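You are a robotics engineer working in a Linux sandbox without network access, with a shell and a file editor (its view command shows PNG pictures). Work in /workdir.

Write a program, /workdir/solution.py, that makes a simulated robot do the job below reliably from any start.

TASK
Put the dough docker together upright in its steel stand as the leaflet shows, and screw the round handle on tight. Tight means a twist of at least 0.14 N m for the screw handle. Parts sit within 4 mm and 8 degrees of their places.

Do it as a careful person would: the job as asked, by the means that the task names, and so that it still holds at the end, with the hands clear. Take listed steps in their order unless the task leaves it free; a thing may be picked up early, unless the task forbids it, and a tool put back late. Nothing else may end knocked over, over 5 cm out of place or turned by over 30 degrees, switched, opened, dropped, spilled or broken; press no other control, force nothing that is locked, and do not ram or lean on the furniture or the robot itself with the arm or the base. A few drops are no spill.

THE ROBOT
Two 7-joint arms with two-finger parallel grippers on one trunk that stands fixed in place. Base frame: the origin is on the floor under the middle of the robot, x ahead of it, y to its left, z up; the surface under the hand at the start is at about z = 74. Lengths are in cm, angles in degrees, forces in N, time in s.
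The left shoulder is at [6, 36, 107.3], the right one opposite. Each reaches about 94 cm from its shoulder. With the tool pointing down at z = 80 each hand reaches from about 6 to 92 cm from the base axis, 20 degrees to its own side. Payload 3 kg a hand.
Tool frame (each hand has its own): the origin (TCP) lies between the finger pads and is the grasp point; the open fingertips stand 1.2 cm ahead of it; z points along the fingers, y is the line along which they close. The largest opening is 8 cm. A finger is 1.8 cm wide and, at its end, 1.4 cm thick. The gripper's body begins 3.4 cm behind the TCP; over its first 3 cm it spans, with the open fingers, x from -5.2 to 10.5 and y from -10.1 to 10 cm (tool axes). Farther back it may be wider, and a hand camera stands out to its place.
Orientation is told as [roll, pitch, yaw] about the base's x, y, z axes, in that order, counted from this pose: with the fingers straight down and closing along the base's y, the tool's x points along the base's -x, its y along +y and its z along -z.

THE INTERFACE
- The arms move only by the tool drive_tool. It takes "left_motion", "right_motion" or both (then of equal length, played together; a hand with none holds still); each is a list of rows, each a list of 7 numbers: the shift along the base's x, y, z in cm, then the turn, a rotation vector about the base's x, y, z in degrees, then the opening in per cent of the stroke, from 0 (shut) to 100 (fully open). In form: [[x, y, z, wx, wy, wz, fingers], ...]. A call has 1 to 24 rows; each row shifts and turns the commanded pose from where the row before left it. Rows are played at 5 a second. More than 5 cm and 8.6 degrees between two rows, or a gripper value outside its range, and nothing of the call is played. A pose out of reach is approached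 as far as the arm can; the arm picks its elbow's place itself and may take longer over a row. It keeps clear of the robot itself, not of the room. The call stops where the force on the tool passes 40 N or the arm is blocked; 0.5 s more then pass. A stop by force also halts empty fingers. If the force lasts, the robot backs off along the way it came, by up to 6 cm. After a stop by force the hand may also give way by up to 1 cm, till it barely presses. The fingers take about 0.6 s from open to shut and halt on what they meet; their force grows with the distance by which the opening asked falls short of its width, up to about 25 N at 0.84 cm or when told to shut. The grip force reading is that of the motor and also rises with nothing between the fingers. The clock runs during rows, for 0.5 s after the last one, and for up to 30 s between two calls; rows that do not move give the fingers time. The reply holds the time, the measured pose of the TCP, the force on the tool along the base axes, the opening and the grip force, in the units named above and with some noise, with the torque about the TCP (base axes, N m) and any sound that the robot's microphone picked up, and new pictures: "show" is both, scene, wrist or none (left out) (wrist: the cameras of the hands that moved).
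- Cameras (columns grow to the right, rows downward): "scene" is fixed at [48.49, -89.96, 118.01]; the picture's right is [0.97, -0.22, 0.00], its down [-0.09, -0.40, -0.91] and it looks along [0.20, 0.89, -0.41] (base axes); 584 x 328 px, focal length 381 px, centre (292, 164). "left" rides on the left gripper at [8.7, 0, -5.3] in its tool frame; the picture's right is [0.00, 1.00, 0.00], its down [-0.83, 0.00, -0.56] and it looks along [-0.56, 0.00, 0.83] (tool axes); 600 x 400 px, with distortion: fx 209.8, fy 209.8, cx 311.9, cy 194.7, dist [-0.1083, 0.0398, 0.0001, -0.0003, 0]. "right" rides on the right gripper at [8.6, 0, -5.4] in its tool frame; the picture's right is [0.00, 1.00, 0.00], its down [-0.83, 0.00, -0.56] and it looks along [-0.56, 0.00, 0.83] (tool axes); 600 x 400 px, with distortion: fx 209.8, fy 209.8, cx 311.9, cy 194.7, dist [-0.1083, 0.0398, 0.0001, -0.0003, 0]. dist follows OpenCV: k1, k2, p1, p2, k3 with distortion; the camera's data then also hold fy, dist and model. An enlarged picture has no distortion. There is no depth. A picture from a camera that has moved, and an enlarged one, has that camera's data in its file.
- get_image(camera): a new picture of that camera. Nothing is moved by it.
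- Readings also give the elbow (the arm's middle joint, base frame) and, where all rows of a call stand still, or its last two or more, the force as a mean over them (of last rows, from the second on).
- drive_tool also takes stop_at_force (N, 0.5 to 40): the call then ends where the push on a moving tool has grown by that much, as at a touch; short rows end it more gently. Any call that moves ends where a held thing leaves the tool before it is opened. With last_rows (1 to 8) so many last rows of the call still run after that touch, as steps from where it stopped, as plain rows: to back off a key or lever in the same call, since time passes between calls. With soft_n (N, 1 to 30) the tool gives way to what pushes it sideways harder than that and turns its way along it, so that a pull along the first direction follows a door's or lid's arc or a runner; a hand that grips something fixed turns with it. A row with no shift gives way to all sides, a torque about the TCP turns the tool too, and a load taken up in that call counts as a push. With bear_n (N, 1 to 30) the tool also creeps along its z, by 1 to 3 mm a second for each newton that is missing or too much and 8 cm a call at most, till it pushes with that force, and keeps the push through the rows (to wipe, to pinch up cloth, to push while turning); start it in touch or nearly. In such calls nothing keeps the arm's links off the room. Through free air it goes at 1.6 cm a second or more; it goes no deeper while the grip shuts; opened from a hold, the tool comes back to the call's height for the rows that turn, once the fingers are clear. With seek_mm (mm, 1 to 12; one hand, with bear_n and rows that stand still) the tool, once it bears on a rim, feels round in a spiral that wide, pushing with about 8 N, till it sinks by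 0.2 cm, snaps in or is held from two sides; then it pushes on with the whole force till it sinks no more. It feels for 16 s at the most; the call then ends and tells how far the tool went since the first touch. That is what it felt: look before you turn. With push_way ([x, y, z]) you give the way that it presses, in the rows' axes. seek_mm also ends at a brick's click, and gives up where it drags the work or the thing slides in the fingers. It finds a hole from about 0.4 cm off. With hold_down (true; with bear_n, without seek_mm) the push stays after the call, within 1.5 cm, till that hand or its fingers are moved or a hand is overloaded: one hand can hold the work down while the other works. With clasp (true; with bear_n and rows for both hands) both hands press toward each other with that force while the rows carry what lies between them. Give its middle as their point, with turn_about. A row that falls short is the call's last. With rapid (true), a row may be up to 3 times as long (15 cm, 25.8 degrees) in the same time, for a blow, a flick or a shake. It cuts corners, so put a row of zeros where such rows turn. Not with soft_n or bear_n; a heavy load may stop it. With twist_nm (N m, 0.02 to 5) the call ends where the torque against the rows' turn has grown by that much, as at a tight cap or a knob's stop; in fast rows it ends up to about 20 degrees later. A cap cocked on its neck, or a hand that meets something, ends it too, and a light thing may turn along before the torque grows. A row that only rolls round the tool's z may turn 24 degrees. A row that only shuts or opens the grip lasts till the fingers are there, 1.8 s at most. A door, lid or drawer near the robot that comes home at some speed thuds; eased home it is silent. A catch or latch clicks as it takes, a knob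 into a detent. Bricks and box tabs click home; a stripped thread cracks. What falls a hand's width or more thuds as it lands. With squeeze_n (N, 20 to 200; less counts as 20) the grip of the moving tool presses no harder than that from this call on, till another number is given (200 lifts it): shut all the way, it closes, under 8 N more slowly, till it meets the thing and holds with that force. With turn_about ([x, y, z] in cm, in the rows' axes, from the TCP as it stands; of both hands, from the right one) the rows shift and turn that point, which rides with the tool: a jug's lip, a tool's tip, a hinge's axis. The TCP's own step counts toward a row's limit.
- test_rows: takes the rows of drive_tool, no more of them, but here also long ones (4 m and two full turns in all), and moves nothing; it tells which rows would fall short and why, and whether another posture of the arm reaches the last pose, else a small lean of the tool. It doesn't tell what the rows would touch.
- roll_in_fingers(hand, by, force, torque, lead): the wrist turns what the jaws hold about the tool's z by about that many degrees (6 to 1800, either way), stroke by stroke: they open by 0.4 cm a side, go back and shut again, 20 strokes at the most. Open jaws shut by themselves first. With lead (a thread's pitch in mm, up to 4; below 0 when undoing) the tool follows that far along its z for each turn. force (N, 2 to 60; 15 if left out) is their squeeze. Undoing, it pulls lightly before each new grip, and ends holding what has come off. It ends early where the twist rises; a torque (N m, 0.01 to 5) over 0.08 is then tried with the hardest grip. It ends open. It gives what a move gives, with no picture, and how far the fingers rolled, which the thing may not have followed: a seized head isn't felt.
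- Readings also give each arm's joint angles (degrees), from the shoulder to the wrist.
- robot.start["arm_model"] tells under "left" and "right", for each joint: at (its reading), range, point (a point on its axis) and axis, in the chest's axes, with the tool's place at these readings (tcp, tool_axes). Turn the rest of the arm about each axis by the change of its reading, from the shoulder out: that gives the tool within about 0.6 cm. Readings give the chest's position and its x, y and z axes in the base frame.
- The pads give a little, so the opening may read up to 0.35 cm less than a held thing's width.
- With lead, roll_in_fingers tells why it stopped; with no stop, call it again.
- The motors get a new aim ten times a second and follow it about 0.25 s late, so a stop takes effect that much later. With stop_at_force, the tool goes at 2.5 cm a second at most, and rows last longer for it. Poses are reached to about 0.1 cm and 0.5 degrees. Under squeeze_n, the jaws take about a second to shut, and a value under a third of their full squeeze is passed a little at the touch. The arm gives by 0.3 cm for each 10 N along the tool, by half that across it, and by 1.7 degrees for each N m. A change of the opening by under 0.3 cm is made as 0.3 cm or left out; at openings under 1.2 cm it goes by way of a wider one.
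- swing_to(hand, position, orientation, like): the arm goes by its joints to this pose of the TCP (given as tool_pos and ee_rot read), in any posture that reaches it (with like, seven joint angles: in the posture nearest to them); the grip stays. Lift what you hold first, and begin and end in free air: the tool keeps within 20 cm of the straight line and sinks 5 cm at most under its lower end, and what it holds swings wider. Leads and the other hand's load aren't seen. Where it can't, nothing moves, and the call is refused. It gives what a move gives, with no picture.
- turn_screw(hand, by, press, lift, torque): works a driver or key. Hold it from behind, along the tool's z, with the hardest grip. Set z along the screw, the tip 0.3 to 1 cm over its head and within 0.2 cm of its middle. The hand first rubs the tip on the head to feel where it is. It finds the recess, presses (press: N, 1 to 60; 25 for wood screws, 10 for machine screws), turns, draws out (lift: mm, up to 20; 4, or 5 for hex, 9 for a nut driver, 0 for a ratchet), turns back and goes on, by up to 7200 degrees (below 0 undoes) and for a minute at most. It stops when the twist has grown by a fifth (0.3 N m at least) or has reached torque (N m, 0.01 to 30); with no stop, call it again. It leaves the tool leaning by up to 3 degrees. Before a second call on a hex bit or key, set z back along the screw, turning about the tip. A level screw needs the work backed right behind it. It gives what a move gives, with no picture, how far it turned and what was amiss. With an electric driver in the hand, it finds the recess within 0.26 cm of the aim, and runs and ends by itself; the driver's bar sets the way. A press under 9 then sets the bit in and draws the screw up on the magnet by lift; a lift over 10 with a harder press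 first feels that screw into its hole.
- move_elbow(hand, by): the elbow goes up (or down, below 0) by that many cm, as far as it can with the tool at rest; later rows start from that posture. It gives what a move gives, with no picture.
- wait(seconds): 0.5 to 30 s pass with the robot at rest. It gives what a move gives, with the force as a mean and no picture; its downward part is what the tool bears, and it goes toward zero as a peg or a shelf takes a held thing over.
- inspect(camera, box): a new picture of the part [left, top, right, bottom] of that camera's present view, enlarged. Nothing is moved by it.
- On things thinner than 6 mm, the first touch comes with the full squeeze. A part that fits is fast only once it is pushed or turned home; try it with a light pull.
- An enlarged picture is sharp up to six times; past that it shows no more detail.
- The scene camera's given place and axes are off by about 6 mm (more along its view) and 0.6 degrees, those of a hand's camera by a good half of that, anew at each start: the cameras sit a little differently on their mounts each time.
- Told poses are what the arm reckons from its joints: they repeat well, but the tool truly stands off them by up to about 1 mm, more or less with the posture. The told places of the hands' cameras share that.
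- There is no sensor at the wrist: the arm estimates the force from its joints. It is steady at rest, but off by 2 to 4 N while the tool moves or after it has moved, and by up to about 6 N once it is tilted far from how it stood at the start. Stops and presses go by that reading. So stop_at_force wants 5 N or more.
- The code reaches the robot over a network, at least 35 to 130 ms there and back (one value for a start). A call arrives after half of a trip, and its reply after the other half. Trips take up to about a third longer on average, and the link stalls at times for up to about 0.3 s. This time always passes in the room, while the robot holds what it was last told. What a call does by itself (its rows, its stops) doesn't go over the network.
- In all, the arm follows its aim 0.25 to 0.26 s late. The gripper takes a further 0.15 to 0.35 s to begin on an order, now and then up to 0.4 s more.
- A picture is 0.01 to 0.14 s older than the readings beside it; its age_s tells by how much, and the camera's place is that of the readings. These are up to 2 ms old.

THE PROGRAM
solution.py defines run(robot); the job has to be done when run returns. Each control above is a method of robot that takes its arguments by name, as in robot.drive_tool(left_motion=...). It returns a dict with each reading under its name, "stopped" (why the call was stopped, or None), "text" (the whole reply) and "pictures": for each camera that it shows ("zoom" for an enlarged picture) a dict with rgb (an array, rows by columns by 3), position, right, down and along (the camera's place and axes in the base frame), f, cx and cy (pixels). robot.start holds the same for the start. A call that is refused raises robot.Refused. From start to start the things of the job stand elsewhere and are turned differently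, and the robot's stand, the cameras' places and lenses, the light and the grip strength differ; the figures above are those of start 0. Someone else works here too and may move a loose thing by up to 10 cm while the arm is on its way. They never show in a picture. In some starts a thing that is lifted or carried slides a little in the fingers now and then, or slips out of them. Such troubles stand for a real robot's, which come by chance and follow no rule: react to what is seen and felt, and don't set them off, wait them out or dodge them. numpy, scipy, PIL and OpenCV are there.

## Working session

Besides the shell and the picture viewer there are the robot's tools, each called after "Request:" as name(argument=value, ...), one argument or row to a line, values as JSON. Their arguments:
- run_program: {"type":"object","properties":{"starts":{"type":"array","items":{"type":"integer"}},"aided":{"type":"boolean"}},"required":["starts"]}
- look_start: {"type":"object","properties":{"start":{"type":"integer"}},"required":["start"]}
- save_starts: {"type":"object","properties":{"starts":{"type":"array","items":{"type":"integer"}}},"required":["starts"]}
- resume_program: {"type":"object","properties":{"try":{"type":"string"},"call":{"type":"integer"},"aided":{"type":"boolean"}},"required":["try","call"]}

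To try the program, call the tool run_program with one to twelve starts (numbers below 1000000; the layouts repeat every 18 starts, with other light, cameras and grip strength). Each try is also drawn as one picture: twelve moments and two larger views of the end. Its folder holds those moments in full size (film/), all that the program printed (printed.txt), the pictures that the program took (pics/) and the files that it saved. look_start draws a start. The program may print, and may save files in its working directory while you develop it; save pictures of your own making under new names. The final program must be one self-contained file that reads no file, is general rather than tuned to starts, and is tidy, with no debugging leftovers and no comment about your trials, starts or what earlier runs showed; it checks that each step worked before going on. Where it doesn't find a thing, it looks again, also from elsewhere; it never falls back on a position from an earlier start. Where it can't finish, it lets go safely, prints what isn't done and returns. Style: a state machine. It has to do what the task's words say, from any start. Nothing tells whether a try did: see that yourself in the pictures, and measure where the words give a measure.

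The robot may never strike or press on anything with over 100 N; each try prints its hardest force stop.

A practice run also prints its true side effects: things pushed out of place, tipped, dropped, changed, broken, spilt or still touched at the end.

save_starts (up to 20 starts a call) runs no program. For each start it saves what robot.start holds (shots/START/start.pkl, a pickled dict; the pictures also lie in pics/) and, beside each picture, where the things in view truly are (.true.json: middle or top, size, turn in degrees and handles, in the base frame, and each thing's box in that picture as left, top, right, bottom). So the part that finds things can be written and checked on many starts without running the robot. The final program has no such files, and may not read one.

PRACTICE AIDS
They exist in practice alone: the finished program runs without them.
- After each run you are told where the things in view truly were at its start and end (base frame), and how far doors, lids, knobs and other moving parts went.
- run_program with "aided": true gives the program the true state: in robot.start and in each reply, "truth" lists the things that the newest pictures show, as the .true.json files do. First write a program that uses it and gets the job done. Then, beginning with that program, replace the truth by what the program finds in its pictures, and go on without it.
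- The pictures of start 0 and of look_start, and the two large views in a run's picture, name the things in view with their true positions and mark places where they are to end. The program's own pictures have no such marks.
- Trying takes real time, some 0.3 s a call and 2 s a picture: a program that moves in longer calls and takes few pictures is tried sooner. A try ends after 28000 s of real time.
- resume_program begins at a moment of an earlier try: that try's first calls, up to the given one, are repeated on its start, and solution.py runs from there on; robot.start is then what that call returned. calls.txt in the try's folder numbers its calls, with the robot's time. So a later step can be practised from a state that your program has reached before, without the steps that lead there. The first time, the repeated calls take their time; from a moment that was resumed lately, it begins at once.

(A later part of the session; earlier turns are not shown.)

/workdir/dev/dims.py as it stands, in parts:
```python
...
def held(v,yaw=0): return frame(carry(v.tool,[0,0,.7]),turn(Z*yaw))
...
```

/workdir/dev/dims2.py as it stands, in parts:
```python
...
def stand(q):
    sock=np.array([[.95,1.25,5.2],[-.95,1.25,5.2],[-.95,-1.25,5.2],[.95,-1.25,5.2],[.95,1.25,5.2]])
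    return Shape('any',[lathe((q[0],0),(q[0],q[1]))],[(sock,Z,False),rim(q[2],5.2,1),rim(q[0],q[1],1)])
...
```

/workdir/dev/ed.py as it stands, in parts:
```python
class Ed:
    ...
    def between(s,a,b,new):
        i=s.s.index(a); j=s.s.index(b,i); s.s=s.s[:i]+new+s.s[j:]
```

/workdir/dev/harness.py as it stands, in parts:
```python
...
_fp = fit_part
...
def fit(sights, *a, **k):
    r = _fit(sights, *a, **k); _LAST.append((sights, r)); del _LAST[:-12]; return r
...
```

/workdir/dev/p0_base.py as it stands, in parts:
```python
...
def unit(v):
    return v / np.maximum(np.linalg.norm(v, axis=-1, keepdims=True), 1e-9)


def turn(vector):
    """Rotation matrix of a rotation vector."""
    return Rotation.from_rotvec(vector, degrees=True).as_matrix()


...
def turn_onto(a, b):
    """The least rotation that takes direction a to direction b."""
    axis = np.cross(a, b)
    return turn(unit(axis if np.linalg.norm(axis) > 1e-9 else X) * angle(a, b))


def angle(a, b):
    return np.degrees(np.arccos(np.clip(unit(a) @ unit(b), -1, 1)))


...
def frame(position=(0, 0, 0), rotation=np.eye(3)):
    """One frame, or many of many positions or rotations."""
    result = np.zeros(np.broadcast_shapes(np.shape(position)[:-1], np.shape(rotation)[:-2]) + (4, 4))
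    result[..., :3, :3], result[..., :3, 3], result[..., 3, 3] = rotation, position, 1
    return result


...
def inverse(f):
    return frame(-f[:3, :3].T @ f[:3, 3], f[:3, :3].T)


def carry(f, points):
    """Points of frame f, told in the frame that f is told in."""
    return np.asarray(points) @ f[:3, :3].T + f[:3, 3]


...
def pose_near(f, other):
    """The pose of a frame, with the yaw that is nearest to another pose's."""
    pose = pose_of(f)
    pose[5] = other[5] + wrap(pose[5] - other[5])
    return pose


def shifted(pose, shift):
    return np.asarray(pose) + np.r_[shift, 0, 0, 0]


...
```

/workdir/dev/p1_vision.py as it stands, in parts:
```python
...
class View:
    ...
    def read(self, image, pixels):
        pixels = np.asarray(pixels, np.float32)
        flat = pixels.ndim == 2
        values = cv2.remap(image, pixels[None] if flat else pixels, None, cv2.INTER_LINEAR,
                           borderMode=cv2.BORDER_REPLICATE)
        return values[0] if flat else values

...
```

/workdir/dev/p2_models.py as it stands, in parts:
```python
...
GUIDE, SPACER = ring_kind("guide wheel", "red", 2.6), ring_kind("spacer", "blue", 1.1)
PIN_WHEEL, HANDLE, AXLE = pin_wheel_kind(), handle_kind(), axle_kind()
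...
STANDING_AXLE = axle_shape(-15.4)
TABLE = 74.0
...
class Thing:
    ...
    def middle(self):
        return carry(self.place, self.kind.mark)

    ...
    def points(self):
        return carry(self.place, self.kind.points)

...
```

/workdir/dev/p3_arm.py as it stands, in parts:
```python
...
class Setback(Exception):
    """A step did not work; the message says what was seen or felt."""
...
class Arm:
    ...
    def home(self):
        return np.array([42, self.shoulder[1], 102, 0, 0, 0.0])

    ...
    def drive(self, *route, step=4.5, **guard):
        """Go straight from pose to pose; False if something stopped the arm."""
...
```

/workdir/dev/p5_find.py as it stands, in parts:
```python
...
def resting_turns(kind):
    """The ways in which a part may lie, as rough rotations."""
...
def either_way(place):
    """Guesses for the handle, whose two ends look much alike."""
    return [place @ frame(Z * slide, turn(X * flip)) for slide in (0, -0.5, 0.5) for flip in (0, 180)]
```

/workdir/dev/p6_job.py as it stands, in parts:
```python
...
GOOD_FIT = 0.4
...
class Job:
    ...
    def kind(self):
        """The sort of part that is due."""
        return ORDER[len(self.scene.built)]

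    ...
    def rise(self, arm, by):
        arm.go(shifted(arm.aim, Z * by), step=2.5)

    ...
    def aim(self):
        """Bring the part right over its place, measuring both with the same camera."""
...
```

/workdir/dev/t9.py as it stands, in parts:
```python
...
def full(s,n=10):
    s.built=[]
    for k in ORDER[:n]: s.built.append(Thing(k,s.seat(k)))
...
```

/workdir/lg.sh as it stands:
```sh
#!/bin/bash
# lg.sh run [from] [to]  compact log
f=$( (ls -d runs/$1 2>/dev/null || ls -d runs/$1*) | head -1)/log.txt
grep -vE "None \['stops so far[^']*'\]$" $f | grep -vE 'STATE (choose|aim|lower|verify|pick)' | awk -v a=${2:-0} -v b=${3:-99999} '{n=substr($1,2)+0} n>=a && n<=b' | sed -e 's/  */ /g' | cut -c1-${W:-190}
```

```bash
cd /workdir && cp -r dev dev_bak_1430 && cat dev/ed.py dev/t14.py dev/t9.py dev/ck.py; ls runs | tail -20; ls dev
```

```text
class Ed:
    def __init__(s,p): s.p='/workdir/dev/'+p; s.s=open(s.p).read()
    def __enter__(s): return s
    def __exit__(s,t,*a):
        if t is None: open(s.p,'w').write(s.s)
    def __call__(s,a,b):
        assert s.s.count(a)==1,(s.s.count(a),a)
        s.s=s.s.replace(a,b)
    def between(s,a,b,new):
        i=s.s.index(a); j=s.s.index(b,i); s.s=s.s[:i]+new+s.s[j:]
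# Monte Carlo: fallen parts round the stand
exec(open('/workdir/dev/t9.py').read().split('\nif __name__')[0])
def case(L,i):
    rng=np.random.default_rng(1000*L+i)
    j=ck(LAY[L]+'/ck_9999.pkl'); s=j.scene; n=rng.integers(1,11); 
    for p in s.loose: p.place=s.settle(p,p.views)[0]; p.views=[]
    for kind in ORDER[:n+1]:
        p=min([p for p in s.loose if p.kind is kind],key=lambda p:apart(p.middle,s.stand.middle)); s.loose.remove(p)
    full(s,n); kind=ORDER[n]
    while True:
        r=rng.uniform(3.5,7) if rng.random()<.35 else rng.uniform(8,17); a=rng.uniform(0,360)
        xy=s.stand.place[:3,3]+r*turn(Z*a)[:,0]
        axes=turn(Z*rng.uniform(0,360))@turn(Y*90*(kind is HANDLE))
        for floor in (0,1.2,2):
            part=Thing(kind,frame(xy,axes)); part.place[2,3]+=TABLE+floor+.02-part.points[:,2].min()
            pts=np.vstack([part.points,part.middle]); d=s.distance(pts)
            if d.min()>0 and s.distance(part.middle[None]*[1,1,0]+Z*(TABLE+floor+.02))[0]<.05 and s.leaflet.distance(pts*[1,1,0]+Z*80).min()>-5: break
        else: continue
        if part.points[:,0].max()<s.leaflet.place[0,3]+.3: break
    s.loose.append(part); return j,s,part,r,a,n
if __name__=='__main__':
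    for L in map(int,sys.argv[1:]):
        out=[]
        for i in range(8):
            j,s,part,r,a,n=case(L,i); d=desc(s,part)
            if d=='NONE' or '$' in d: out.append(f'{i}:{part.kind.name[:3]} r{r:.1f} a{wrap(a):.0f} x{part.middle[0]:.0f} {d}')
        print(L,s.stand.place[:2,3].round(),' | '.join(out),flush=True)
exec(open('/workdir/dev/ck.py').read())
import glob
LAY={}
for d in sorted(glob.glob('/workdir/runs/01[34]_*')):
    if os.path.exists(d+'/ck_9999.pkl'): LAY[int(d.split('start')[1])%18]=d
def full(s,n=10):
    s.built=[]
    for k in ORDER[:n]: s.built.append(Thing(k,s.seat(k)))
def desc(s,p,without=()):
    t=time.time(); r=s.plan_pick(p,without); t=time.time()-t
    if not r.arm: return 'NONE'
    cost,a,held,pose,gap=r; fb=finger_balls(p.kind.width,gap); body=a.body(pose[None],fb); wo=[p,*without]
    rf,rr=s.room(body[:,:len(fb)],wo)[0],min(s.room(body[:,len(fb):]+[0,0,h,0],wo)[0] for h in (0,2,4,6,9))
    return f'{a.side[0]}{angle(-Z,held[:3,2]):.0f}'+('' if np.isfinite(s.plan_mount(a,p.kind,held)[0]) else '*')+('c' if gap<p.kind.width+.6 else 'n' if gap<p.kind.width+1 else '')+(f'[{rf:.2f},{rr:.2f}]' if rf<.2 or rr<.3 else '')+(f'${cost:.0f}' if cost>10 else '')+(f'({t:.0f}s)' if t>3 else '')
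if __name__=='__main__':
  for L in ([int(a) for a in sys.argv[1:]] or sorted(LAY)):
    j=ck(LAY[L]+'/ck_9999.pkl'); s=j.scene; out=[]; t=time.time()
    for p in s.loose: p.place=s.settle(p,p.views)[0]; p.views=[]
    for kind in ORDER:
        p=min([p for p in s.loose if p.kind is kind],key=lambda p:apart(p.middle,s.stand.middle))
        d=desc(s,p); out.append(kind.name[:3]+':'+d+(str(p.middle[:2].round()) if d=='NONE' else ''))
        if d=='NONE' or s.plan_pick(p).cost>15:
            c0=s.plan_pick(p).cost
            for o in sorted([o for o in s.loose if o is not p and apart(o.middle,p.middle)<20],key=lambda o:apart(o.middle,p.middle)):
                d=desc(s,p,[o])
                if s.plan_pick(p,[o]).cost<c0-1:
                    out.append(f'<move {o.kind.name}:{desc(s,o)} then {d}>'); o.place=level((50,-40,77.5)); break
        s.loose.remove(p); s.built.append(Thing(kind,s.seat(kind)))
    print(L,' '.join(out),f'{time.time()-t:.0f}s',flush=True)
exec(open('/workdir/dev/rv.py').read().split("if __name__")[0])
_KINDS=list(KINDS.values())
_h=open('/workdir/dev/harness.py').read()
exec(_h[_h.index('def _restore'):_h.index('def _wrap_state')].replace("j.retry = getattr(j, j.retry)","j.retry = None; j.scene.__dict__.setdefault('newest',None)"))
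def ck(path):
    name,d,readings=pickle.load(open(path if path[0]=='/' else '/workdir/runs/'+path,'rb')); j=_restore(d,None,readings)
    for a in j.arms: a.readings=dict(readings)
    return j
016_start37
016_start38
016_start39
016_start40
016_start41
016_start42
016_start43
016_start44
016_start45
016_start47
016_start48
017_start45
018_start45
019_start0
020_start46
020_start49
020_start50
020_start51
020_start52
020_start53
cal0.pkl
cal0.py
ck.py
dims.py
dims2.py
dims3.py
drops.py
ed.py
ev.py
exlib.py
fing.py
fing2.py
fing3.py
harness.py
jt.py
old_models.txt
oor.py
p0_base.py
p1_vision.py
p2_models.py
p3_arm.py
p4_scene.py
p5_find.py
p6_job.py
rv.py
s_drop.py
s_elbow.py
s_measure.py
s_screw.py
s_stick.py
s_stick1.py
s_stick2.py
show.py
slips.py
t10.py
t11.py
t12.py
t13.py
t14.py
t2.py
t3.py
t4.py
t5.py
t6.py
t7.py
t8.py
t9.py
t_survey.py
tl.py
tr.py
```

```bash
cd /workdir && W=220 ./lg.sh 020_start51 | head -80
```

```text
[0 t0] STATE calibrate 0
[7 t6] calib left [-0.36 -0.16 0.05] [-0.17 -0.01 -0.1 ] score 1.00
[13 t11] calib right [0.08 0.28 0.69] [-0.22 0.12 -0.14] score 1.00
[13 t11] STATE survey 0
[21 t20] move_elbow left {'hand': 'left', 'by': 30} pos [46.02, 12.04, 101.98] [0.0, 0.0, 0.1] F [2.0, 0.3, -0.4] T [0.2, 0.28, -0.05] gap 8.01 | None ['left hand out of reach, approached as far as the arm can: row 1']
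[31 t30] move_elbow right {'hand': 'right', 'by': 30} pos [46.0, -12.06, 101.96] [-0.1, 0.1, 0.1] F [-1.2, -0.4, 1.2] T [0.15, -0.01, 0.09] gap 8.01 | None ['right hand out of reach, approached as far as the arm can: row
[32 t30] views [14, 16, 18, 21, 24, 26, 28, 31] tones [ 0.25 -0.42 4.83 0.22 -0.4 4.85]
[32 t30] fixtures stand [64.66 -3.64] 1.1 0.73; leaflet [80.14 -6.02] 3.1 0.92; axle board [ 63.62 -27.53] -0.1 0.67; pin wheel board [63.66 20.41] 0.1 0.68
[32 t30] loose axle [ 70.63 -22.04]; axle [ 68. -12.]; guide wheel [ 52.8 -33.6]; guide wheel [ 51.6 -19.2]; pin wheel [71.2 24. ]; pin wheel [59.6 10.8]; pin wheel [47.6 24.4]; pin wheel [73.6 10. ]; pin wheel [ 66.4 -1
[32 t30] STATE measure 0
[36 t36] fit#0 axle [33, 35] [ 70.51 -22.02 94.69] axis [-0. 0. 1.] tilt 0.1 yaw -0.2 score 0.65 (0.0s)
[40 t41] move_elbow right {'hand': 'right', 'by': 30} pos [42.15, -27.2, 99.01] [-0.1, 0.0, 3.1] F [1.7, -2.9, -1.1] T [0.34, 0.16, -0.06] gap 8.01 | None ['right hand out of reach, approached as far as the arm can: row 
[41 t41] fit#1 guide wheel [37, 40] [ 52.57 -33.74 75.66] axis [-0.01 -0. 1. ] tilt 0.5 yaw 2.5 score 0.91 (0.2s)
[45 t46] move_elbow right {'hand': 'right', 'by': 30} pos [49.53, 1.13, 98.97] [0.1, 0.1, 20.4] F [0.5, -0.8, 1.3] T [-0.01, -0.16, 0.04] gap 8.01 | None ['right hand out of reach, approached as far as the arm can: row 1
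[46 t46] fit#2 guide wheel [42, 45] [ 51.69 -19.05 75.59] axis [-0.45 -0.01 0.89] tilt 26.8 yaw -119.4 score 0.89 (0.2s)
[51 t54] fit#3 pin wheel [48, 50] [70.91 23.96 76.08] axis [-0.01 -0. 1. ] tilt 0.5 yaw -3.2 score 0.77 (0.5s)
[51 t54] fit#4 pin wheel [48, 50] [70.9 24.02 75.93] axis [-0.01 -0. 1. ] tilt 0.5 yaw -3.1 score 0.75 (0.0s)
[55 t59] fit#5 pin wheel [52, 54] [59.49 11.01 76.07] axis [-0.01 0. 1. ] tilt 0.6 yaw 22.0 score 0.75 (0.5s)
[55 t59] fit#6 pin wheel [52, 54] [59.5 11.01 76.06] axis [-0.01 0. 1. ] tilt 0.6 yaw -8.0 score 0.76 (0.5s)
[59 t66] move_elbow left {'hand': 'left', 'by': 30} pos [57.84, 42.1, 98.99] [0.0, 0.0, -15.7] F [-1.1, 0.3, -0.5] T [0.01, -0.09, -0.04] gap 8.01 | None ['left hand out of reach, approached as far as the arm can: row 1'
[60 t66] fit#7 pin wheel [56, 59] [47.98 24.49 75.07] axis [0. 0. 1.] tilt 0.0 yaw 16.7 score 0.31 (0.5s)
[60 t66] fit#8 pin wheel [56, 59] [48.37 24.61 74.81] axis [-0.01 0. 1. ] tilt 0.6 yaw 16.9 score 0.80 (0.5s)
[60 t66] fit#9 pin wheel [56, 59] [48.35 24.59 74.72] axis [-0.01 0. 1. ] tilt 0.5 yaw 16.9 score 0.78 (0.0s)
[64 t72] fit#10 pin wheel [61, 63] [73.58 9.79 75.65] axis [-0.01 -0.52 0.85] tilt 31.3 yaw -4.2 score 0.80 (0.5s)
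[64 t72] fit#11 pin wheel [61, 63] [73.57 9.8 75.57] axis [-0.01 -0.52 0.85] tilt 31.3 yaw -4.2 score 0.78 (0.0s)
[66 t78] swing_to left {'hand': 'left', 'position': [42.0, 36.0124, 102.0], 'orientation': [0, 0, 0], 'like': [0, -30, 0, 156, 0, 54, 0]} pos [41.97, 35.98, 101.98] [0.1, 0.0, 0.0] F [0.7, 1.9, -0.4] T [-0.2, 0.15, -0.02
[70 t82] fit#12 spacer [67, 69] [ 69.24 -34.83 75.66] axis [-0.02 0.01 1. ] tilt 1.2 yaw 9.4 score 0.91 (0.2s)
[74 t87] fit#13 spacer [71, 73] [ 67.98 -26.4 75.71] axis [-0.02 0. 1. ] tilt 1.2 yaw -3.0 score 0.91 (0.2s)
[78 t91] fit#14 spacer [75, 77] [ 73.33 -38.67 74.64] axis [ 0.67 -0.1 0.74] tilt 42.7 yaw 12.4 score 0.26 (0.3s)
[78 t91] fit#15 spacer [75, 77] [ 73.35 -39. 74.78] axis [0.06 1. 0.01] tilt 89.5 yaw -2.0 score 0.66 (0.3s)
[78 t91] fit#16 spacer [75, 77] [ 73.35 -39.1 75.08] axis [0.06 1. 0. ] tilt 90.0 yaw -3.4 score 0.59 (0.0s)
[82 t98] move_elbow right {'hand': 'right', 'by': 30} pos [56.97, -2.43, 98.96] [0.0, -0.2, 21.1] F [0.5, -0.2, 0.5] T [0.21, 0.02, 0.02] gap 8.01 | None ['right hand out of reach, approached as far as the arm can: row 1
[83 t98] fit#17 handle [79, 82] [ 68.57 -12.01 75.19] axis [-1. 0.02 -0.02] tilt 90.9 yaw 59.3 score 0.68 (0.5s)
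[83 t98] plan axle right [ 70.53 -22.03 92.05 -0.06 -0.17 14.7 ] held [ 0. 0. -2.7] tau 0 gap 2.8 cost 0.9 without [] (0.5s)
[85 t102] fit#18 axle [33, 35, 84] [ 70.51 -22.03 94.73] axis [-0. 0. 1.] tilt 0.1 yaw -0.4 score 0.58 (0.1s)
[94 t113] move_elbow right {'hand': 'right', 'by': 30} pos [56.89, 5.98, 99.03] [-0.1, 0.1, 15.8] F [1.4, -2.1, 0.4] T [0.32, 0.0, -0.07] gap 0.99 | None ['right hand out of reach, approached as far as the arm can: row 1
[96 t113] inhand#19 axle [95] [ 0.26 0.05 -2.66] moved [0.25 0.05 0.1 ] [ 0.04 -1.14 -1.99] scores [0.78 0.77 0.08 0.12] gap 0.99
[96 t113] mouth#20 [91, 94] [64.69 -3.48 73.84] axis [0. 0. 1.] tilt 0.0 yaw 0.0 score 0.68
[97 t116] DROPPED axle ('rows', np.int64(17)) [64.82 -3.5 98.39 0.2 1.3 12.9 ]
[98 t117] SETBACK the right arm was stopped: dropped
[98 t117] STATE recover 0
[101 t120] move_elbow right {'hand': 'right', 'by': 30} pos [55.35, 0.66, 99.13] [-0.1, 0.9, 12.8] F [0.7, 1.2, -0.8] T [0.12, -0.03, 0.25] gap 0.95 | None ['right hand out of reach, approached as far as the arm can: row
[105 t123] inhand#21 axle [104] [ 0.26 0.05 -2.66] moved [0. 0. 0.] [0. 0. 0.] scores [0.14 0.13 0.1 0.12] gap 0.95
[105 t123] SETBACK the axle can't be made out in the fingers
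[105 t123] STATE recover 0
[106 t124] STATE survey 0
[109 t130] move_elbow left {'hand': 'left', 'by': 30} pos [36.0, 48.06, 102.0] [0.1, 0.0, 0.0] F [-0.8, -0.2, -0.1] T [0.12, -0.18, 0.0] gap 8.01 | None ['left hand out of reach, approached as far as the arm can: row 1']
[112 t133] move_elbow left {'hand': 'left', 'by': 30} pos [58.01, 53.95, 101.96] [0.1, 0.0, 0.0] F [-0.6, 0.6, -0.8] T [-0.13, 0.01, -0.03] gap 8.01 | None ['left hand out of reach, approached as far as the arm can: row 
[121 t143] swing_to left {'hand': 'left', 'position': [42.0, 36.0124, 102.0], 'orientation': [0, 0, 0], 'like': [0, -30, 0, 156, 0, 54, 0]} pos [41.99, 35.97, 102.01] [0.1, 0.0, 0.0] F [-0.7, 0.4, 0.6] T [-0.1, -0.07, -0
[123 t146] move_elbow right {'hand': 'right', 'by': 30} pos [36.06, -47.89, 102.0] [-0.1, 0.0, 0.2] F [0.3, -0.1, -0.9] T [0.06, 0.05, 0.05] gap 0.95 | None ['right hand out of reach, approached as far as the arm can: ro
[126 t149] move_elbow right {'hand': 'right', 'by': 30} pos [58.07, -53.91, 101.94] [-0.1, 0.0, 0.2] F [0.5, 0.2, -1.0] T [-0.14, 0.21, 0.04] gap 0.95 | None ['right hand out of reach, approached as far as the arm can: r
[133 t156] views [109, 112, 114, 116, 118, 123, 126, 128, 130, 132] tones [ 0.25 -0.43 4.82 0.22 -0.4 4.85]
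[133 t156] fixtures stand [64.69 -3.48] 0.0 0.73; leaflet [80.09 -5.96] 3.0 0.92; axle board [ 63.69 -27.58] -0.1 0.63; pin wheel board [63.7 20.38] 0.1 0.70
[133 t156] loose guide wheel [ 52.59 -33.75]; guide wheel [ 51.7 -19.04]; pin wheel [70.9 24.02]; pin wheel [59.51 11.06]; pin wheel [48.35 24.59]; pin wheel [73.57 9.8 ]; spacer [ 69.25 -34.81]; spacer [ 67.98 -26.4 ]; 
[133 t156] STATE measure 0
[138 t162] inhand#22 axle [137] [ 0.26 0.05 -2.66] moved [0. 0. 0.] [0. 0. 0.] scores [0.24 0.25 0.32 0.14] gap 0.95
[138 t162] SETBACK the axle can't be made out in the fingers
[138 t162] STATE recover 0
[139 t164] STATE set_down 0
[139 t164] SETBACK there is no place to put the axle down
[139 t164] STATE recover 0
[144 t168] inhand#23 axle [143] [ 0.26 0.05 -2.66] moved [0. 0. 0.] [0. 0. 0.] scores [0.21 0.12 0.18 0.12] gap 0.95
[144 t168] SETBACK the axle can't be made out in the fingers
[144 t168] STATE recover 0
[145 t169] STATE survey 0
[147 t173] swing_to right {'hand': 'right', 'position': [42.0, -35.9876, 102.0], 'orientation': [0, 0, 0], 'like': [0, -30, 0, 156, 0, 54, 0]} pos [41.97, -36.02, 102.0] [0.0, 0.0, 0.1] F [2.4, 0.9, 1.7] T [-0.08, 0.24, 
[155 t181] move_elbow left {'hand': 'left', 'by': 30} pos [46.03, 12.0, 101.98] [0.1, 0.0, 0.0] F [-0.1, -0.1, -0.7] T [0.25, -0.04, -0.01] gap 8.01 | None ['left hand out of reach, approached as far as the arm can: row 
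[165 t192] move_elbow right {'hand': 'right', 'by': 30} pos [46.0, -12.01, 101.96] [0.0, 0.0, 0.1] F [0.9, 0.1, 0.1] T [0.11, 0.07, -0.05] gap 0.95 | None ['right hand out of reach, approached as far as the arm can: row 
[166 t192] views [148, 150, 152, 155, 158, 160, 162, 165] tones [ 0.25 -0.42 4.83 0.22 -0.4 4.84]
[166 t192] fixtures stand [64.69 -3.48] 0.0 0.73; leaflet [80.16 -6.04] 3.1 0.88; axle board [ 63.61 -27.56] -0.3 0.67; pin wheel board [63.73 20.37] 0.1 0.72
[166 t192] loose guide wheel [ 52.59 -33.75]; guide wheel [ 51.7 -19.04]; pin wheel [70.9 24.02]; pin wheel [59.51 11.06]; pin wheel [48.35 24.59]; pin wheel [73.57 9.8 ]; spacer [ 69.25 -34.81]; spacer [ 67.98 -26.4 ]; 
[166 t192] STATE measure 0
[168 t196] move_elbow right {'hand': 'right', 'by': 30} pos [55.36, 0.63, 99.11] [0.0, 1.3, 12.7] F [-0.1, -1.2, 0.5] T [0.0, -0.03, 0.03] gap 0.95 | None ['right hand out of reach, approached as far as the arm can: row 
[172 t198] inhand#24 axle [171] [ 0.26 0.05 -2.66] moved [0. 0. 0.] [0. 0. 0.] scores [0.19 0.12 0.1 0.2 ] gap 0.95
[172 t198] SETBACK the axle can't be made out in the fingers
[172 t198] STATE recover 0
[173 t200] STATE set_down 0
[173 t200] SETBACK there is no place to put the axle down
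[173 t200] STATE recover 0
[177 t205] move_elbow right {'hand': 'right', 'by': 30} pos [55.33, 0.67, 99.14] [0.0, 1.3, 12.7] F [0.5, -0.8, -0.6] T [0.15, 0.02, 0.03] gap 0.95 | None ['right hand out of reach, approached as far as the arm can: row 
```

```bash
cd /workdir && cat dev/slips.py; python3 dev/slips.py 016 2>&1 | tail -20; python3 dev/drops.py 020 2>&1 | tail -30
```

```text
import pickle,sys,glob,re
import numpy as np
np.set_printoptions(precision=1,suppress=True,linewidth=220)
for run in sorted(sum((glob.glob(f'/workdir/runs/{a}*') for a in sys.argv[1:]),[])):
    try: d=pickle.load(open(f'{run}/rec.pkl','rb'))
    except Exception: continue
    grab=None; picks=0; before=None
    for i,(n,k,r) in enumerate(d['rec']):
        if not isinstance(r,dict) or n!='drive_tool': continue
        h='left' if 'left_motion' in k else 'right'; m=k[h+'_motion']
        if len(m)==1 and m[0][6]==0 and not any(m[0][:6]) and r[h+'_finger_gap']>.5: grab=(r['time'],r[h+'_tool_pos'],r[h+'_finger_gap']); picks+=1; before=r.get('truth',[])
        if 'left the tool' in (r['stopped'] or ''):
            later=[x[2] for x in d['rec'][i+1:i+22] if isinstance(x[2],dict) and x[2].get('truth')]
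            new={(t['name'],tuple(t['centre']),t['tilt']) for x in later[4:] for t in x['truth'] if not any(b['name']==t['name'] and np.linalg.norm(np.subtract(b['centre'],t['centre']))<.5 for x0 in d['rec'][:i] if isinstance(x0[2],dict) for b in x0[2].get('truth',[]))}
            stand=[t['centre'] for x in later for t in x['truth'] if 'stand' in t['name']][:1]
            print(run[-11:],i+1,'pick',picks,f'dt {r["time"]-grab[0]:.1f} gap {grab[2]}',np.array(grab[1]),'->',np.array(r[h+'_tool_pos']),list(new)[:2],'stand',stand)
016_start37 308 pick 12 dt 8.5 gap 2.24 [ 64.7 -29.5  77.5] -> [48.1 -0.3 95. ] [('screw handle', (49.6, 0.7, 75.2), 90)] stand [[64.5, -3.5, 76.6]]
016_start40 84 pick 1 dt 1.5 gap 0.97 [ 70.5 -22.   92.1] -> [ 70.5 -22.   96.7] [] stand [[64.5, -3.5, 76.6]]
016_start41 242 pick 7 dt 4.5 gap 5.25 [66.7 23.2 76.8] -> [69.9 -6.8 98.8] [('pin wheel', (78.0, 0.8, 74.7), 180)] stand [[64.5, -8.5, 76.6]]
016_start41 273 pick 8 dt 3.1 gap 5.25 [78.1  1.2 75.8] -> [74.6 -3.5 90.5] [('vanilla', (43.5, 76.5, 78.2), 0), ('pin wheel', (67.9, 7.2, 75.9), 180)] stand [[64.5, -8.5, 76.6]]
016_start42 238 pick 7 dt 1.4 gap 5.26 [78.  29.  76.8] -> [78.  29.  81.2] [] stand [[69.5, -3.5, 76.6]]
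016_start42 414 pick 15 dt 1.4 gap 2.34 [52.   4.  79.7] -> [52.   3.9 84. ] [] stand [[69.5, -3.5, 76.6]]
016_start42 448 pick 16 dt 1.2 gap 2.34 [52.   4.  79.6] -> [52.   4.  83.5] [] stand [[69.5, -3.5, 76.6]]
016_start48 318 pick 12 dt 3.5 gap 5.12 [ 61.2 -22.8  76.1] -> [ 63.2 -15.5  87.8] [('guide wheel', (62.2, -18.2, 75.7), 0)] stand [[74.5, 11.5, 76.6]]
016_start48 431 pick 15 dt 9.5 gap 2.3 [75.4 37.9 78.4] -> [58.3  6.2 82.2] [('pin wheel', (62.2, 12.7, 76.7), 90), ('pin wheel', (63.4, 14.7, 76.7), 89)] stand [[74.5, 11.5, 76.6]]
start46 121 guide wheel ('rows', np.in [ 3.7 -4.1 99.1] -> [((3.8, -3.7, 76.6), 0)] [158 t186] plan guide wheel right [ 68.32 -12.16 77.64 0.35 4.97 -9.55] held [-0.1 -0. 1.12] tau 5 gap 5.7 cos
start46 188 pin wheel ('disc', 4.731 [ 0.7  4.7 96. ] -> [((4.9, 16.6, 75.9), 0), ((3.9, 11.8, 74.9), 15)] [224 t274] plan pin wheel left [ 68.26 3.25 75.96 2.23 4.8 -80.65] held [-0.08 0. 1. ] tau 10 gap 7.2 cost 5.5
start46 258 spacer ('rows', np.in [ 1.   5.4 99.2] -> [((1.0, 5.1, 76.6), 0)] [292 t361] plan spacer right [ 65.53 -3.44 77.63 -0.05 24.21 114.74] held [-0.46 0. 1.02] tau 25 gap 2.7 cost 
start46 407 pin wheel natural [-64.5   8.5   0. ] -> [((12.3, -9.1, 74.7), 0)] [432 t556] plan pin wheel right [ 76.74 -17.64 75.85 -0.48 20.35 147.75] held [-0.39 0. 1.05] tau 20 gap 7.2 c
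start46 508 pin wheel natural [-64.5   8.5   0. ] -> [((-8.8, 28.6, 76.1), 168)] [541 t733] plan pin wheel right [55.53 19.96 76.82 1.49 -2. -1.97] held [ 0.02 -0. 0.7 ] tau 10 gap 7.2 cost 3
start46 576 guide wheel ('rows', np.in [-0.4 -8.5 97.4] -> [((-3.1, -10.4, 74.5), 0)] [610 t818] plan guide wheel right [ 61.41 -18.92 75.51 -0.11 -0.28 73.19] held [ 0. -0. 1.] tau 0 gap 7.0 cost
start49 106 docker axle ('rows', np.in [ 0.2  0.1 96.4] -> [] [115 t125] plan guide wheel left [ 57.34 -19.23 76.71 0.09 0.16 -54.6 ] held [-0. -0. 1.] tau 0 gap 7.0 cost 4
start50 97 docker axle ('rows', np.in [ 0.2  0.  91.8] -> [] [104 t114] plan guide wheel right [ 58.87 -17.14 76.51 0. 24.16 95.5 ] held [-0.41 0. 0.91] tau 0 gap 7.0 cost
start50 138 pin wheel ('disc', 5.184 [ 2.7  4.7 96.5] -> [((12.9, 4.4, 74.7), 180)] [165 t192] plan pin wheel left [ 82.54 1. 75.85 0.31 25.84 -200.49] held [-0.49 0. 1.01] tau 25 gap 5.9 cost 1
start50 339 pin wheel ('disc', 5.766 [-4.8  3.4 98.9] -> [((-4.7, 3.4, 76.8), 0)] [369 t460] plan pin wheel right [ 64.71 -0.04 77.84 -0.18 29.77 107.35] held [-0.56 0. 0.97] tau 30 gap 7.2 co
start50 402 spacer ('disc', 5.847 [ 2.6 -5.  96.1] -> [((2.6, -5.1, 76.6), 0)] [428 t534] plan spacer right [ 72.08 -8.48 77.63 0.7 19.93 -14.48] held [-0.38 -0. 1.05] tau 20 gap 2.7 cost 2
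start50 460 pin wheel ('disc', 4.365 [ 2.7  3.6 98.1] -> [((10.9, 10.9, 74.7), 180)] [487 t619] plan pin wheel None without [] (0.2s)
start51 97 docker axle ('rows', np.in [ 0.3  0.  98.4] -> [((9.3, -15.7, 94.7), 1), ((-22.5, -32.4, 92.5), 1)] [226 t268] plan guide wheel left [ 51.7 -19.04 76.61 0. 16.87 -179.22] held [-0.29 0. 0.96] tau 10 gap 7.0 cos
start51 237 guide wheel ('rows', np.in [-10.4 -14.4  85.6] -> [((-11.6, -12.6, 75.3), 18)] [263 t320] plan guide wheel left [ 53.02 -16.17 75.58 -0. 1.56 -88.2 ] held [-0.01 0. 0.3 ] tau 20 gap 7.0 cos
start51 371 spacer ('disc', 4.309 [ 4.  -2.2 98.6] -> [((3.9, -2.2, 76.6), 0)] [398 t495] plan spacer None without [] (4.4s)
start51 457 pin wheel ('disc', 5.153 [ 3.9  3.5 96.7] -> [((1.8, 3.2, 78.8), 94)] [548 t717] plan pin wheel left [ 48.35 24.59 75.72 0.12 9.48 -28.11] held [-0.16 0. 0.99] tau 10 gap 7.2 cost 
start52 94 docker axle ('rows', np.in [-7.3  9.6 99. ] -> [((-6.9, 8.2, 83.8), 0)]
start53 197 pin wheel ('disc', 4.761 [-1.9 -4.3 98.7] -> [((-6.7, -15.3, 75.9), 0)] [244 t270] plan pin wheel left [57.98 -8.94 76.78 0.25 -0.84 20.08] held [0.01 0. 0.85] tau 0 gap 7.2 cost 3.5
```

```bash
cd /workdir && cat > /tmp/e1.py <<'EOF'
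exec(open('/workdir/dev/ed.py').read())
with Ed('p5_find.py') as e:
    e.between('def resting_turns', 'def either_way', '''def resting_turns(kind):
    """The ways in which a part may lie, as rough rotations."""
    def tipped(slant, count, period=360):
        return [turn(Z * a) @ turn(Y * slant) for a in np.arange(count) * period / count]

    if kind is HANDLE:
        return tipped(90, 36) + [np.eye(3)]
    if kind is AXLE:
        return [lying @ turn(Z * a) for lying in tipped(92, 24) for a in (0, 90)] + tipped(0, 4, 180)
    if kind is PIN_WHEEL:
        leans = [np.eye(3)] + tipped(25, 5) + tipped(60, 8) + tipped(90, 6, 180)
        return [turn_onto(Z, lean[:, 2]) @ turn(Z * a) for lean in leans for a in ((0, 10, 20) if lean[2, 2] > 0.8 else (0,))]
    return [np.eye(3)] + tipped(45 if kind is SPACER else 25, 6) + tipped(90, 4, 180)


def fit_part(shape, views, guesses, spread, search=0.0):
    """The best of the fits of a shape from several guesses: (frame, score)."""
    sights = [(view, shape) for view in views]
    rough = sorted((fit(sights, guess, spread, reaches=(18, 12, 8, 5), search=search) for guess in guesses),
                   key=lambda result: -result[1])
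    return max((fit(sights, place, spread, reaches=(8, 5, 4, 3), search=min(search, 0.2)) for place, _ in rough[:3]),
               key=lambda result: result[1])


def fit_resting(kind, views, ground):
    """Fit a part that lies anyhow near a point of the ground: (frame, score)."""
    spread = (1, 1, 1, 4, 4, 8) if kind in (HANDLE, AXLE) else (1, 1, 1, 15, 15, 15)
    turns = np.array(resting_turns(kind))
    middles = ground - np.outer((turns[:, 2] @ (kind.points - kind.mark).T).min(1) - 0.2, Z)
    place, score = None, -1
    for _ in range(4):
        found = fit_part(kind.shape, views, frame(middles, turns) @ frame(-kind.mark), spread, search=1.3)
        if kind is HANDLE:
            found = fit_part(kind.shape, views, either_way(found[0]), spread)
        if found[1] < score + 0.01:
            break
        place, score = found
        middles = carry(place, kind.mark)
    upside_down = kind not in (HANDLE, AXLE) and place[2, 2] < 0
    return place @ frame(rotation=turn(X * 180 * upside_down)), score


''')
with Ed('p2_models.py') as e:
    e('''    def distance(self, points):
        return self.kind.distance(carry(inverse(self.place), points))
''','''    @property
    def shape(self):
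        """Its edges; an upright axle's foot may be hidden in the holder or the stand."""
        return STANDING_AXLE if self.kind is AXLE and self.place[2, 2] > 0.9 else self.kind.shape

    def distance(self, points):
        return self.kind.distance(carry(inverse(self.place), points))
''')
with Ed('p4_scene.py') as e:
    e('LEAN = 58\n','LEAN = 58  # how far from the upright a hand may take a part that has room\n')
    e.between('    def settle(', '    def grasps', '''    def floor(self, points):
        """The height of what lies under each point: the table, a board or the stand's foot."""
        heights = np.full(len(points), TABLE)
        for base in (self.stand, *self.boards):
            plate = base.kind.solids[0]
            over = plate.distance(carry(inverse(base.place), points) * [1, 1, 0] + Z * plate.high / 2) < -0.35
            heights[over] = TABLE + plate.high
        return heights

    def settle(self, part, views, search=0.0):
        """Fit a part at the height of what it rests on, which is known better than views tell: (frame, score)."""
        sunk = (self.floor(part.points) - part.points[:, 2]).max()
        rested = frame(Z * sunk * (-0.45 < sunk < 0.6)) @ part.place
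        turns = (1, 1, 0.5) if part.kind is AXLE else (3, 3, 3)
        return fit_part(part.shape, views, [rested], (0.3, 0.3, 0.015, *turns), search)

''')
    e("lean, roll = np.degrees(np.arccos(np.clip(-axes[:, 2, 2], -1, 1))), np.degrees(np.arcsin(np.abs(axes[:, 2, 1])))",
      "lean, roll = angle(axes[..., 2], -Z), np.abs(angle(axes[..., 1], Z) - 90)")
    e("lean = np.degrees(np.arccos(np.clip(-tools[:, 2, 2], -1, 1)))", "lean = angle(tools[:, :3, 2], -Z)")
    e("np.minimum(np.degrees(np.arccos(np.clip(sight @ sight.T, -1, 1))), 45)", "np.minimum(angle(sight[:, None], sight), 45)")
    e("{HANDLE: (0, -90, 90), AXLE: (-90, 90)}.get(kind, np.r_[-50:51:10, 130:231:10])", "(0, -90, 90) if kind in (HANDLE, AXLE) else np.r_[-50:51:10, 130:231:10]")
with Ed('p0_base.py') as e:
    e("np.clip(unit(a) @ unit(b), -1, 1)", "np.clip((unit(a) * unit(b)).sum(-1), -1, 1)")
with Ed('p3_arm.py') as e:
    e("bend = np.degrees(np.arccos(np.clip(-(back * axes[..., 2]).sum(1), -1, 1)))", "bend = angle(-back, axes[..., 2])")
with Ed('p6_job.py') as e:
    e('''            place, score = (fit_part(kind, views, [part.place], (0.5, 0.5, 0.1, 1, 1, 0.5), 1.3) if standing
                            else fit_resting(kind, views, part.middle))
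''','''            place, score = (fit_part(part.shape, views, [part.place], (0.5, 0.5, 0.1, 1, 1, 0.5), 1.3) if standing
                            else fit_resting(kind, views, np.r_[part.middle[:2], self.scene.floor(part.middle[None])]))
''')
    e('''        for tilt in (0, -20, 20):
            guess = frame(rotation=turn(Y * tilt)) @ held.place
''','''        for slide, tilt in ((0, 0), (0, -20), (0, 20), (1.5, 0)):
            guess = frame(Z * slide, turn(Y * tilt)) @ held.place
''')
    e('''        if score < GOOD_FIT or np.linalg.norm(place[:3, 3] - part.place[:3, 3]) > 0.6:
            part.views = []
            raise Setback(f"the {kind.name} is not where it was")
        part.place = place
        pose = pose_near(place @ inverse(held), planned)
''','''        pose = pose_near(place @ inverse(held), planned)
        if score < GOOD_FIT or np.linalg.norm((pose - planned)[:3]) > 0.6 or np.abs(pose - planned)[3:].max() > 12:
            part.views = []
            raise Setback(f"the {kind.name} is not where it was")
        part.place = place
''')
    e("fit_part(kind, views, guesses, spread, search=0.3)", "fit_part(part.shape, views, guesses, spread, search=0.3)")
    e('''            if arm.aim[2] < arm.home[2] - 1:
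                self.rise(arm, 5)
''','''            if arm.aim[2] < arm.home[2] - 1:
                arm.drive(shifted(arm.aim, Z * 5), step=2.5)
''')
with Ed('harness.py') as e:
    e('''def fit_part(kind, views, guesses, *a, **k):
    t = _tm.time(); r = _fp(kind, views, guesses, *a, **k)
''','''def fit_part(shape, views, guesses, *a, **k):
    t = _tm.time(); r = _fp(shape, views, guesses, *a, **k); kind = next((q for q in _KINDS if q.shape is shape), AXLE)
''')
EOF
python3 /tmp/e1.py && python3 build.py && cat dev/rv.py | head -60; grep -n "fit_part\|fit_resting" dev/t*.py dev/s_*.py
```

```text
1750 lines
# usage: rv.py run cols scale  item...   (item: fN = fit N (all its views), N = view index)
exec(open('/workdir/dev/tl.py').read())
KINDS={k.name:k for k in [GUIDE, SPACER, PIN_WHEEL, HANDLE, AXLE, STAND, LEAFLET, AXLE_BOARD, PIN_BOARD]}
SHAPES={**{n:k.shape for n,k in KINDS.items()},'tip':axle_shape(-6),'socket':SOCKET}
def rec(run):
    import glob
    d=run if os.path.isdir(run) else (glob.glob(f'/workdir/runs/{run}')+glob.glob(f'/workdir/runs/{run}*'))[0]
    return pickle.load(open(d+'/rec.pkl','rb'))
def getview(R,i):
    pics=R['rec'][i][2]['pictures']; p=pics.get('zoom') or list(pics.values())[0]
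    m=R['views'].get(i); v=View(p,m['tone']) if m else View(p); v.idx=i
    if m: v.camera,v.tool,v.gap,v.side=m['camera'],m['tool'],m['gap'],m['side']; v.hidden=np.unpackbits(m['hidden'])[:v.hidden.size].reshape(v.hidden.shape)
    return v
def label(im,t):
    cv2.putText(im,t,(4,20),cv2.FONT_HERSHEY_SIMPLEX,.7,(0,0,0),4); cv2.putText(im,t,(4,20),cv2.FONT_HERSHEY_SIMPLEX,.7,(255,255,0),1); return im
if __name__=='__main__' and len(sys.argv)>4:
    R=rec(sys.argv[1]); ims=[]
    for it in sys.argv[4:]:
        if it[0] in 'fl':
            f=R['fits'][int(it[1:])]
            for i in (f[1] if it[0]=='f' else f[1][-1:]): ims.append(label(draw(getview(R,i),[(SHAPES[f[0]],f[2])]),f'{it} v{i} {f[3]:.2f}'))
        else: ims.append(label(draw(getview(R,int(it)),[]),it))
    sheet(ims,int(sys.argv[2]),float(sys.argv[3]))
dev/t2.py:5:        t=time.time(); p,s=fit_resting(HANDLE,V,np.add(mid,off)); print(p[:3,3],p[:3,2],round(s,2),'flipped',np.array([fit_part(HANDLE,V,[g],(1,1,1,4,4,8))[1] for g in either_way(p)[1::2]]),round(time.time()-t,1))
dev/t5.py:11:        p,s=fit_resting(HANDLE,vs[:2],P[:3,3]+[.5,.5,-.5])
dev/t5.py:13:        print(run,n,T['tilt'],f'axis err {angle(p[:3,2],P[:3,2]):.1f} score {s:.2f} flipped {fit_part(HANDLE,vs[:2],g[1::2],sp)[1]:.2f}',p[:3,3]-T['centre'])
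```

```bash
cd /workdir && W=260 ./lg.sh 020_start51 457 560 | grep -v "move_elbow\|swing_to" | head -50; echo; W=260 ./lg.sh 020_start52 90 200 | grep -v "move_elbow\|swing_to" | head -30
```

```text
[457 t595] drive_tool left {} pos [68.42, -0.03, 96.74] [-0.1, 0.1, -41.6] F [-0.1, -0.1, -1.3] T [0.12, 0.18, -0.07] gap 6.17 | None ['heard: thud']
[457 t595] DROPPED pin wheel ('disc', 5.153329960180423) [ 68.42 -0.03 96.74 -0.1 0.1 -41.6 ]
[458 t597] SETBACK the pin wheel slipped out of the fingers
[458 t597] STATE recover 6
[460 t599] STATE survey 6
[478 t619] views [461, 463, 465, 467, 470, 472, 474, 477] tones [ 0.25 -0.43 4.77 0.22 -0.4 4.89]
[478 t619] fixtures stand [64.65 -3.5 ] 0.0 0.73; leaflet [80.14 -6.02] 3.1 0.92; axle board [ 63.68 -27.54] -0.1 0.72; pin wheel board [63.71 20.42] 0.1 0.74; axle [64.46 -3.54] 0.0 0.00; guide wheel [64.61 -3.5 ] 0.0 0.00; pin wheel [64.56 -3.52] 0.0 0.00; s
[478 t619] loose guide wheel [ 52.59 -33.75]; pin wheel [48.35 24.59]; handle [ 68.58 -12.01]; spacer [68.61 -5.72]; axle [ 68. -12.]; axle [67.6 0.4]; guide wheel [ 52.8 -33.6]; pin wheel [47.6 24.4]; pin wheel [67.2 0.8]; pin wheel [69.2 -6. ]; pin wheel [91
[478 t619] STATE measure 6
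[483 t627] fit#59 pin wheel [480, 482] [67.46 1.46 76.57] axis [0.47 0.06 0.88] tilt 28.5 yaw -3.1 score 0.10 (0.5s)
[483 t627] fit#60 pin wheel [480, 482] [67.62 1.26 76.68] axis [0.4 0.04 0.91] tilt 24.0 yaw 23.6 score 0.12 (0.5s)
[487 t633] fit#61 pin wheel [484, 486] [67.25 0.93 75.78] axis [ 0.43 -0.03 0.9 ] tilt 25.5 yaw 20.9 score 0.12 (0.5s)
[493 t643] fit#62 pin wheel [490, 492] [69.1 -5.66 75.24] axis [0.2 0.38 0.9 ] tilt 25.5 yaw 15.1 score 0.12 (0.4s)
[497 t648] fit#63 pin wheel [494, 496] [69.07 -5.44 75.48] axis [-0.26 0.27 0.93] tilt 22.0 yaw 11.1 score 0.12 (0.5s)
[497 t648] fit#64 pin wheel [494, 496] [68.58 -5.35 74.98] axis [0.47 0. 0.88] tilt 27.9 yaw 19.3 score 0.14 (0.5s)
[502 t658] fit#65 pin wheel [499, 501] [91. 16.37 76.26] axis [ 0.12 -0.59 0.8 ] tilt 36.7 yaw 4.0 score 0.08 (0.4s)
[502 t658] fit#66 pin wheel [499, 501] [90.57 16.34 76.32] axis [ 0.1 -0.57 0.82] tilt 35.1 yaw 5.1 score 0.09 (0.4s)
[506 t663] fit#67 pin wheel [503, 505] [92.58 14.58 74.02] axis [-0.01 -0.41 0.91] tilt 24.3 yaw 3.7 score 0.10 (0.4s)
[506 t663] SETBACK not in sight: pin wheel
[506 t663] STATE recover 6
[507 t665] STATE survey 6
[531 t693] views [508, 510, 512, 515, 517, 521, 524, 526, 528, 530] tones [ 0.25 -0.43 4.8 0.22 -0.4 4.82]
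[531 t693] fixtures stand [64.65 -3.5 ] 0.0 0.73; leaflet [80.06 -5.91] 3.0 0.95; axle board [ 63.76 -27.58] 0.1 0.70; pin wheel board [63.73 20.47] 0.1 0.73; axle [64.46 -3.54] 0.0 0.00; guide wheel [64.61 -3.5 ] 0.0 0.00; pin wheel [64.56 -3.52] 0.0 0.00; sp
[531 t693] loose guide wheel [ 52.59 -33.75]; pin wheel [48.35 24.59]; handle [ 68.58 -12.01]; spacer [68.61 -5.72]; axle [ 68. -12.]; axle [66.8 0. ]; guide wheel [ 52.4 -33.6]; pin wheel [48. 24.4]; pin wheel [68.8 -6.8]; pin wheel [66.8 0.8]; spacer [68.8 -
[531 t693] STATE measure 6
[535 t700] fit#68 pin wheel [532, 534] [69.02 -6.26 75.32] axis [-0.01 -0.07 1. ] tilt 4.2 yaw 2.8 score 0.11 (0.5s)
[539 t704] fit#69 pin wheel [536, 538] [69.1 -5.81 75.13] axis [-0.39 0.2 0.9 ] tilt 26.0 yaw 13.7 score 0.14 (0.5s)
[544 t712] fit#70 pin wheel [541, 543] [67.38 1.29 77.07] axis [ 0.12 -0.43 0.89] tilt 26.7 yaw 25.0 score 0.10 (0.5s)
[548 t717] fit#71 pin wheel [545, 547] [67.17 0.27 75.2 ] axis [ 0.42 -0.02 0.91] tilt 25.0 yaw 21.7 score 0.11 (0.5s)
[548 t717] plan pin wheel left [ 48.35 24.59 75.72 0.12 9.48 -28.11] held [-0.16 0. 0.99] tau 10 gap 7.2 cost 5.1 without [] (0.2s)
[550 t721] fit#72 pin wheel [56, 59, 549] [48.29 24.6 74.72] axis [-0.01 0. 1. ] tilt 0.5 yaw 16.8 score 0.78 (0.1s)

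[94 t105] DROPPED axle ('rows', np.int64(14)) [57.22 1.13 99.03 -0.1 0. 14.2 ]
[95 t106] SETBACK the axle slipped out of the fingers
[95 t106] STATE recover 0
[97 t108] STATE survey 0
[119 t130] views [100, 102, 105, 108, 111, 113, 115, 118] tones [ 0.28 -0.43 4.82 0.25 -0.43 4.77]
[119 t130] fixtures stand [64.77 -8.62] -0.7 0.71; leaflet [80.2 -8.56] 0.1 0.83; axle board [ 63.94 -32.54] -0.1 0.65; pin wheel board [65.09 15.06] -0.1 0.68
[119 t130] loose guide wheel [ 51.69 -42.49]; guide wheel [ 51.42 -30.86]; pin wheel [67.48 23.65]; pin wheel [73.16 16.43]; pin wheel [49.43 23.98]; pin wheel [57.01 12.63]; spacer [ 65.55 -40.74]; spacer [ 60.92 -43.39]; spacer [ 76.6 -22.71]; handle [ 73.3 
[119 t130] STATE measure 0
[123 t135] fit#25 axle [120, 122] [ 70.88 -27.81 94.42] axis [0.04 0.02 1. ] tilt 2.5 yaw -0.2 score 0.14 (0.0s)
[127 t138] fit#26 axle [124, 126] [ 70.67 -27.24 94.73] axis [ 0.02 -0.04 1. ] tilt 2.7 yaw -0.1 score 0.16 (0.0s)
[133 t143] fit#27 axle [129, 132] [ 58.85 -15.36 73.93] axis [ 0.04 -1. -0.09] tilt 95.2 yaw 64.3 score 0.26 (0.5s)
[133 t143] fit#28 axle [129, 132] [ 58.76 -14.22 73.69] axis [ 0.02 -0.99 -0.15] tilt 98.7 yaw 2.3 score 0.30 (0.5s)
[139 t150] fit#29 axle [135, 138] [54.81 15.59 74.11] axis [-0.22 0.97 -0.06] tilt 93.2 yaw -167.5 score 0.25 (0.5s)
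[139 t150] fit#30 axle [135, 138] [59.27 16.83 73.81] axis [-0. 1. -0.] tilt 90.2 yaw -52.0 score 0.27 (0.4s)
[139 t150] SETBACK not in sight: axle
[139 t150] STATE recover 0
[140 t153] STATE survey 0
[160 t172] views [142, 144, 146, 149, 152, 154, 156, 159] tones [ 0.28 -0.43 4.79 0.25 -0.43 4.78]
[160 t172] fixtures stand [64.77 -8.62] -0.7 0.71; leaflet [80.22 -8.59] 0.0 0.77; axle board [ 63.99 -32.56] -0.1 0.64; pin wheel board [65.08 15.04] -0.1 0.68
[160 t172] loose guide wheel [ 51.69 -42.49]; guide wheel [ 51.42 -30.86]; pin wheel [67.48 23.65]; pin wheel [73.16 16.43]; pin wheel [49.43 23.98]; pin wheel [57.01 12.63]; spacer [ 65.55 -40.74]; spacer [ 60.92 -43.39]; spacer [ 76.6 -22.71]; handle [ 73.3 
[160 t172] STATE measure 0
[164 t177] fit#31 axle [161, 163] [ 71.05 -27.86 94.6 ] axis [0.03 0.02 1. ] tilt 2.0 yaw -0.1 score 0.12 (0.0s)
[168 t180] fit#32 axle [165, 167] [ 70.73 -27.15 94.37] axis [ 0.05 -0.06 1. ] tilt 4.2 yaw -0.1 score 0.21 (0.0s)
[174 t186] fit#33 axle [170, 173] [54.73 15.92 75.01] axis [-0.24 0.97 -0.03] tilt 91.7 yaw -166.1 score 0.28 (0.5s)
[180 t192] fit#34 axle [176, 179] [58.77 15.9 74.57] axis [ 0.01 1. -0.03] tilt 91.8 yaw -40.3 score 0.24 (0.5s)
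[180 t192] SETBACK no axle is in sight and within reach
[180 t192] STATE recover 0
[181 t194] STATE survey 0
```

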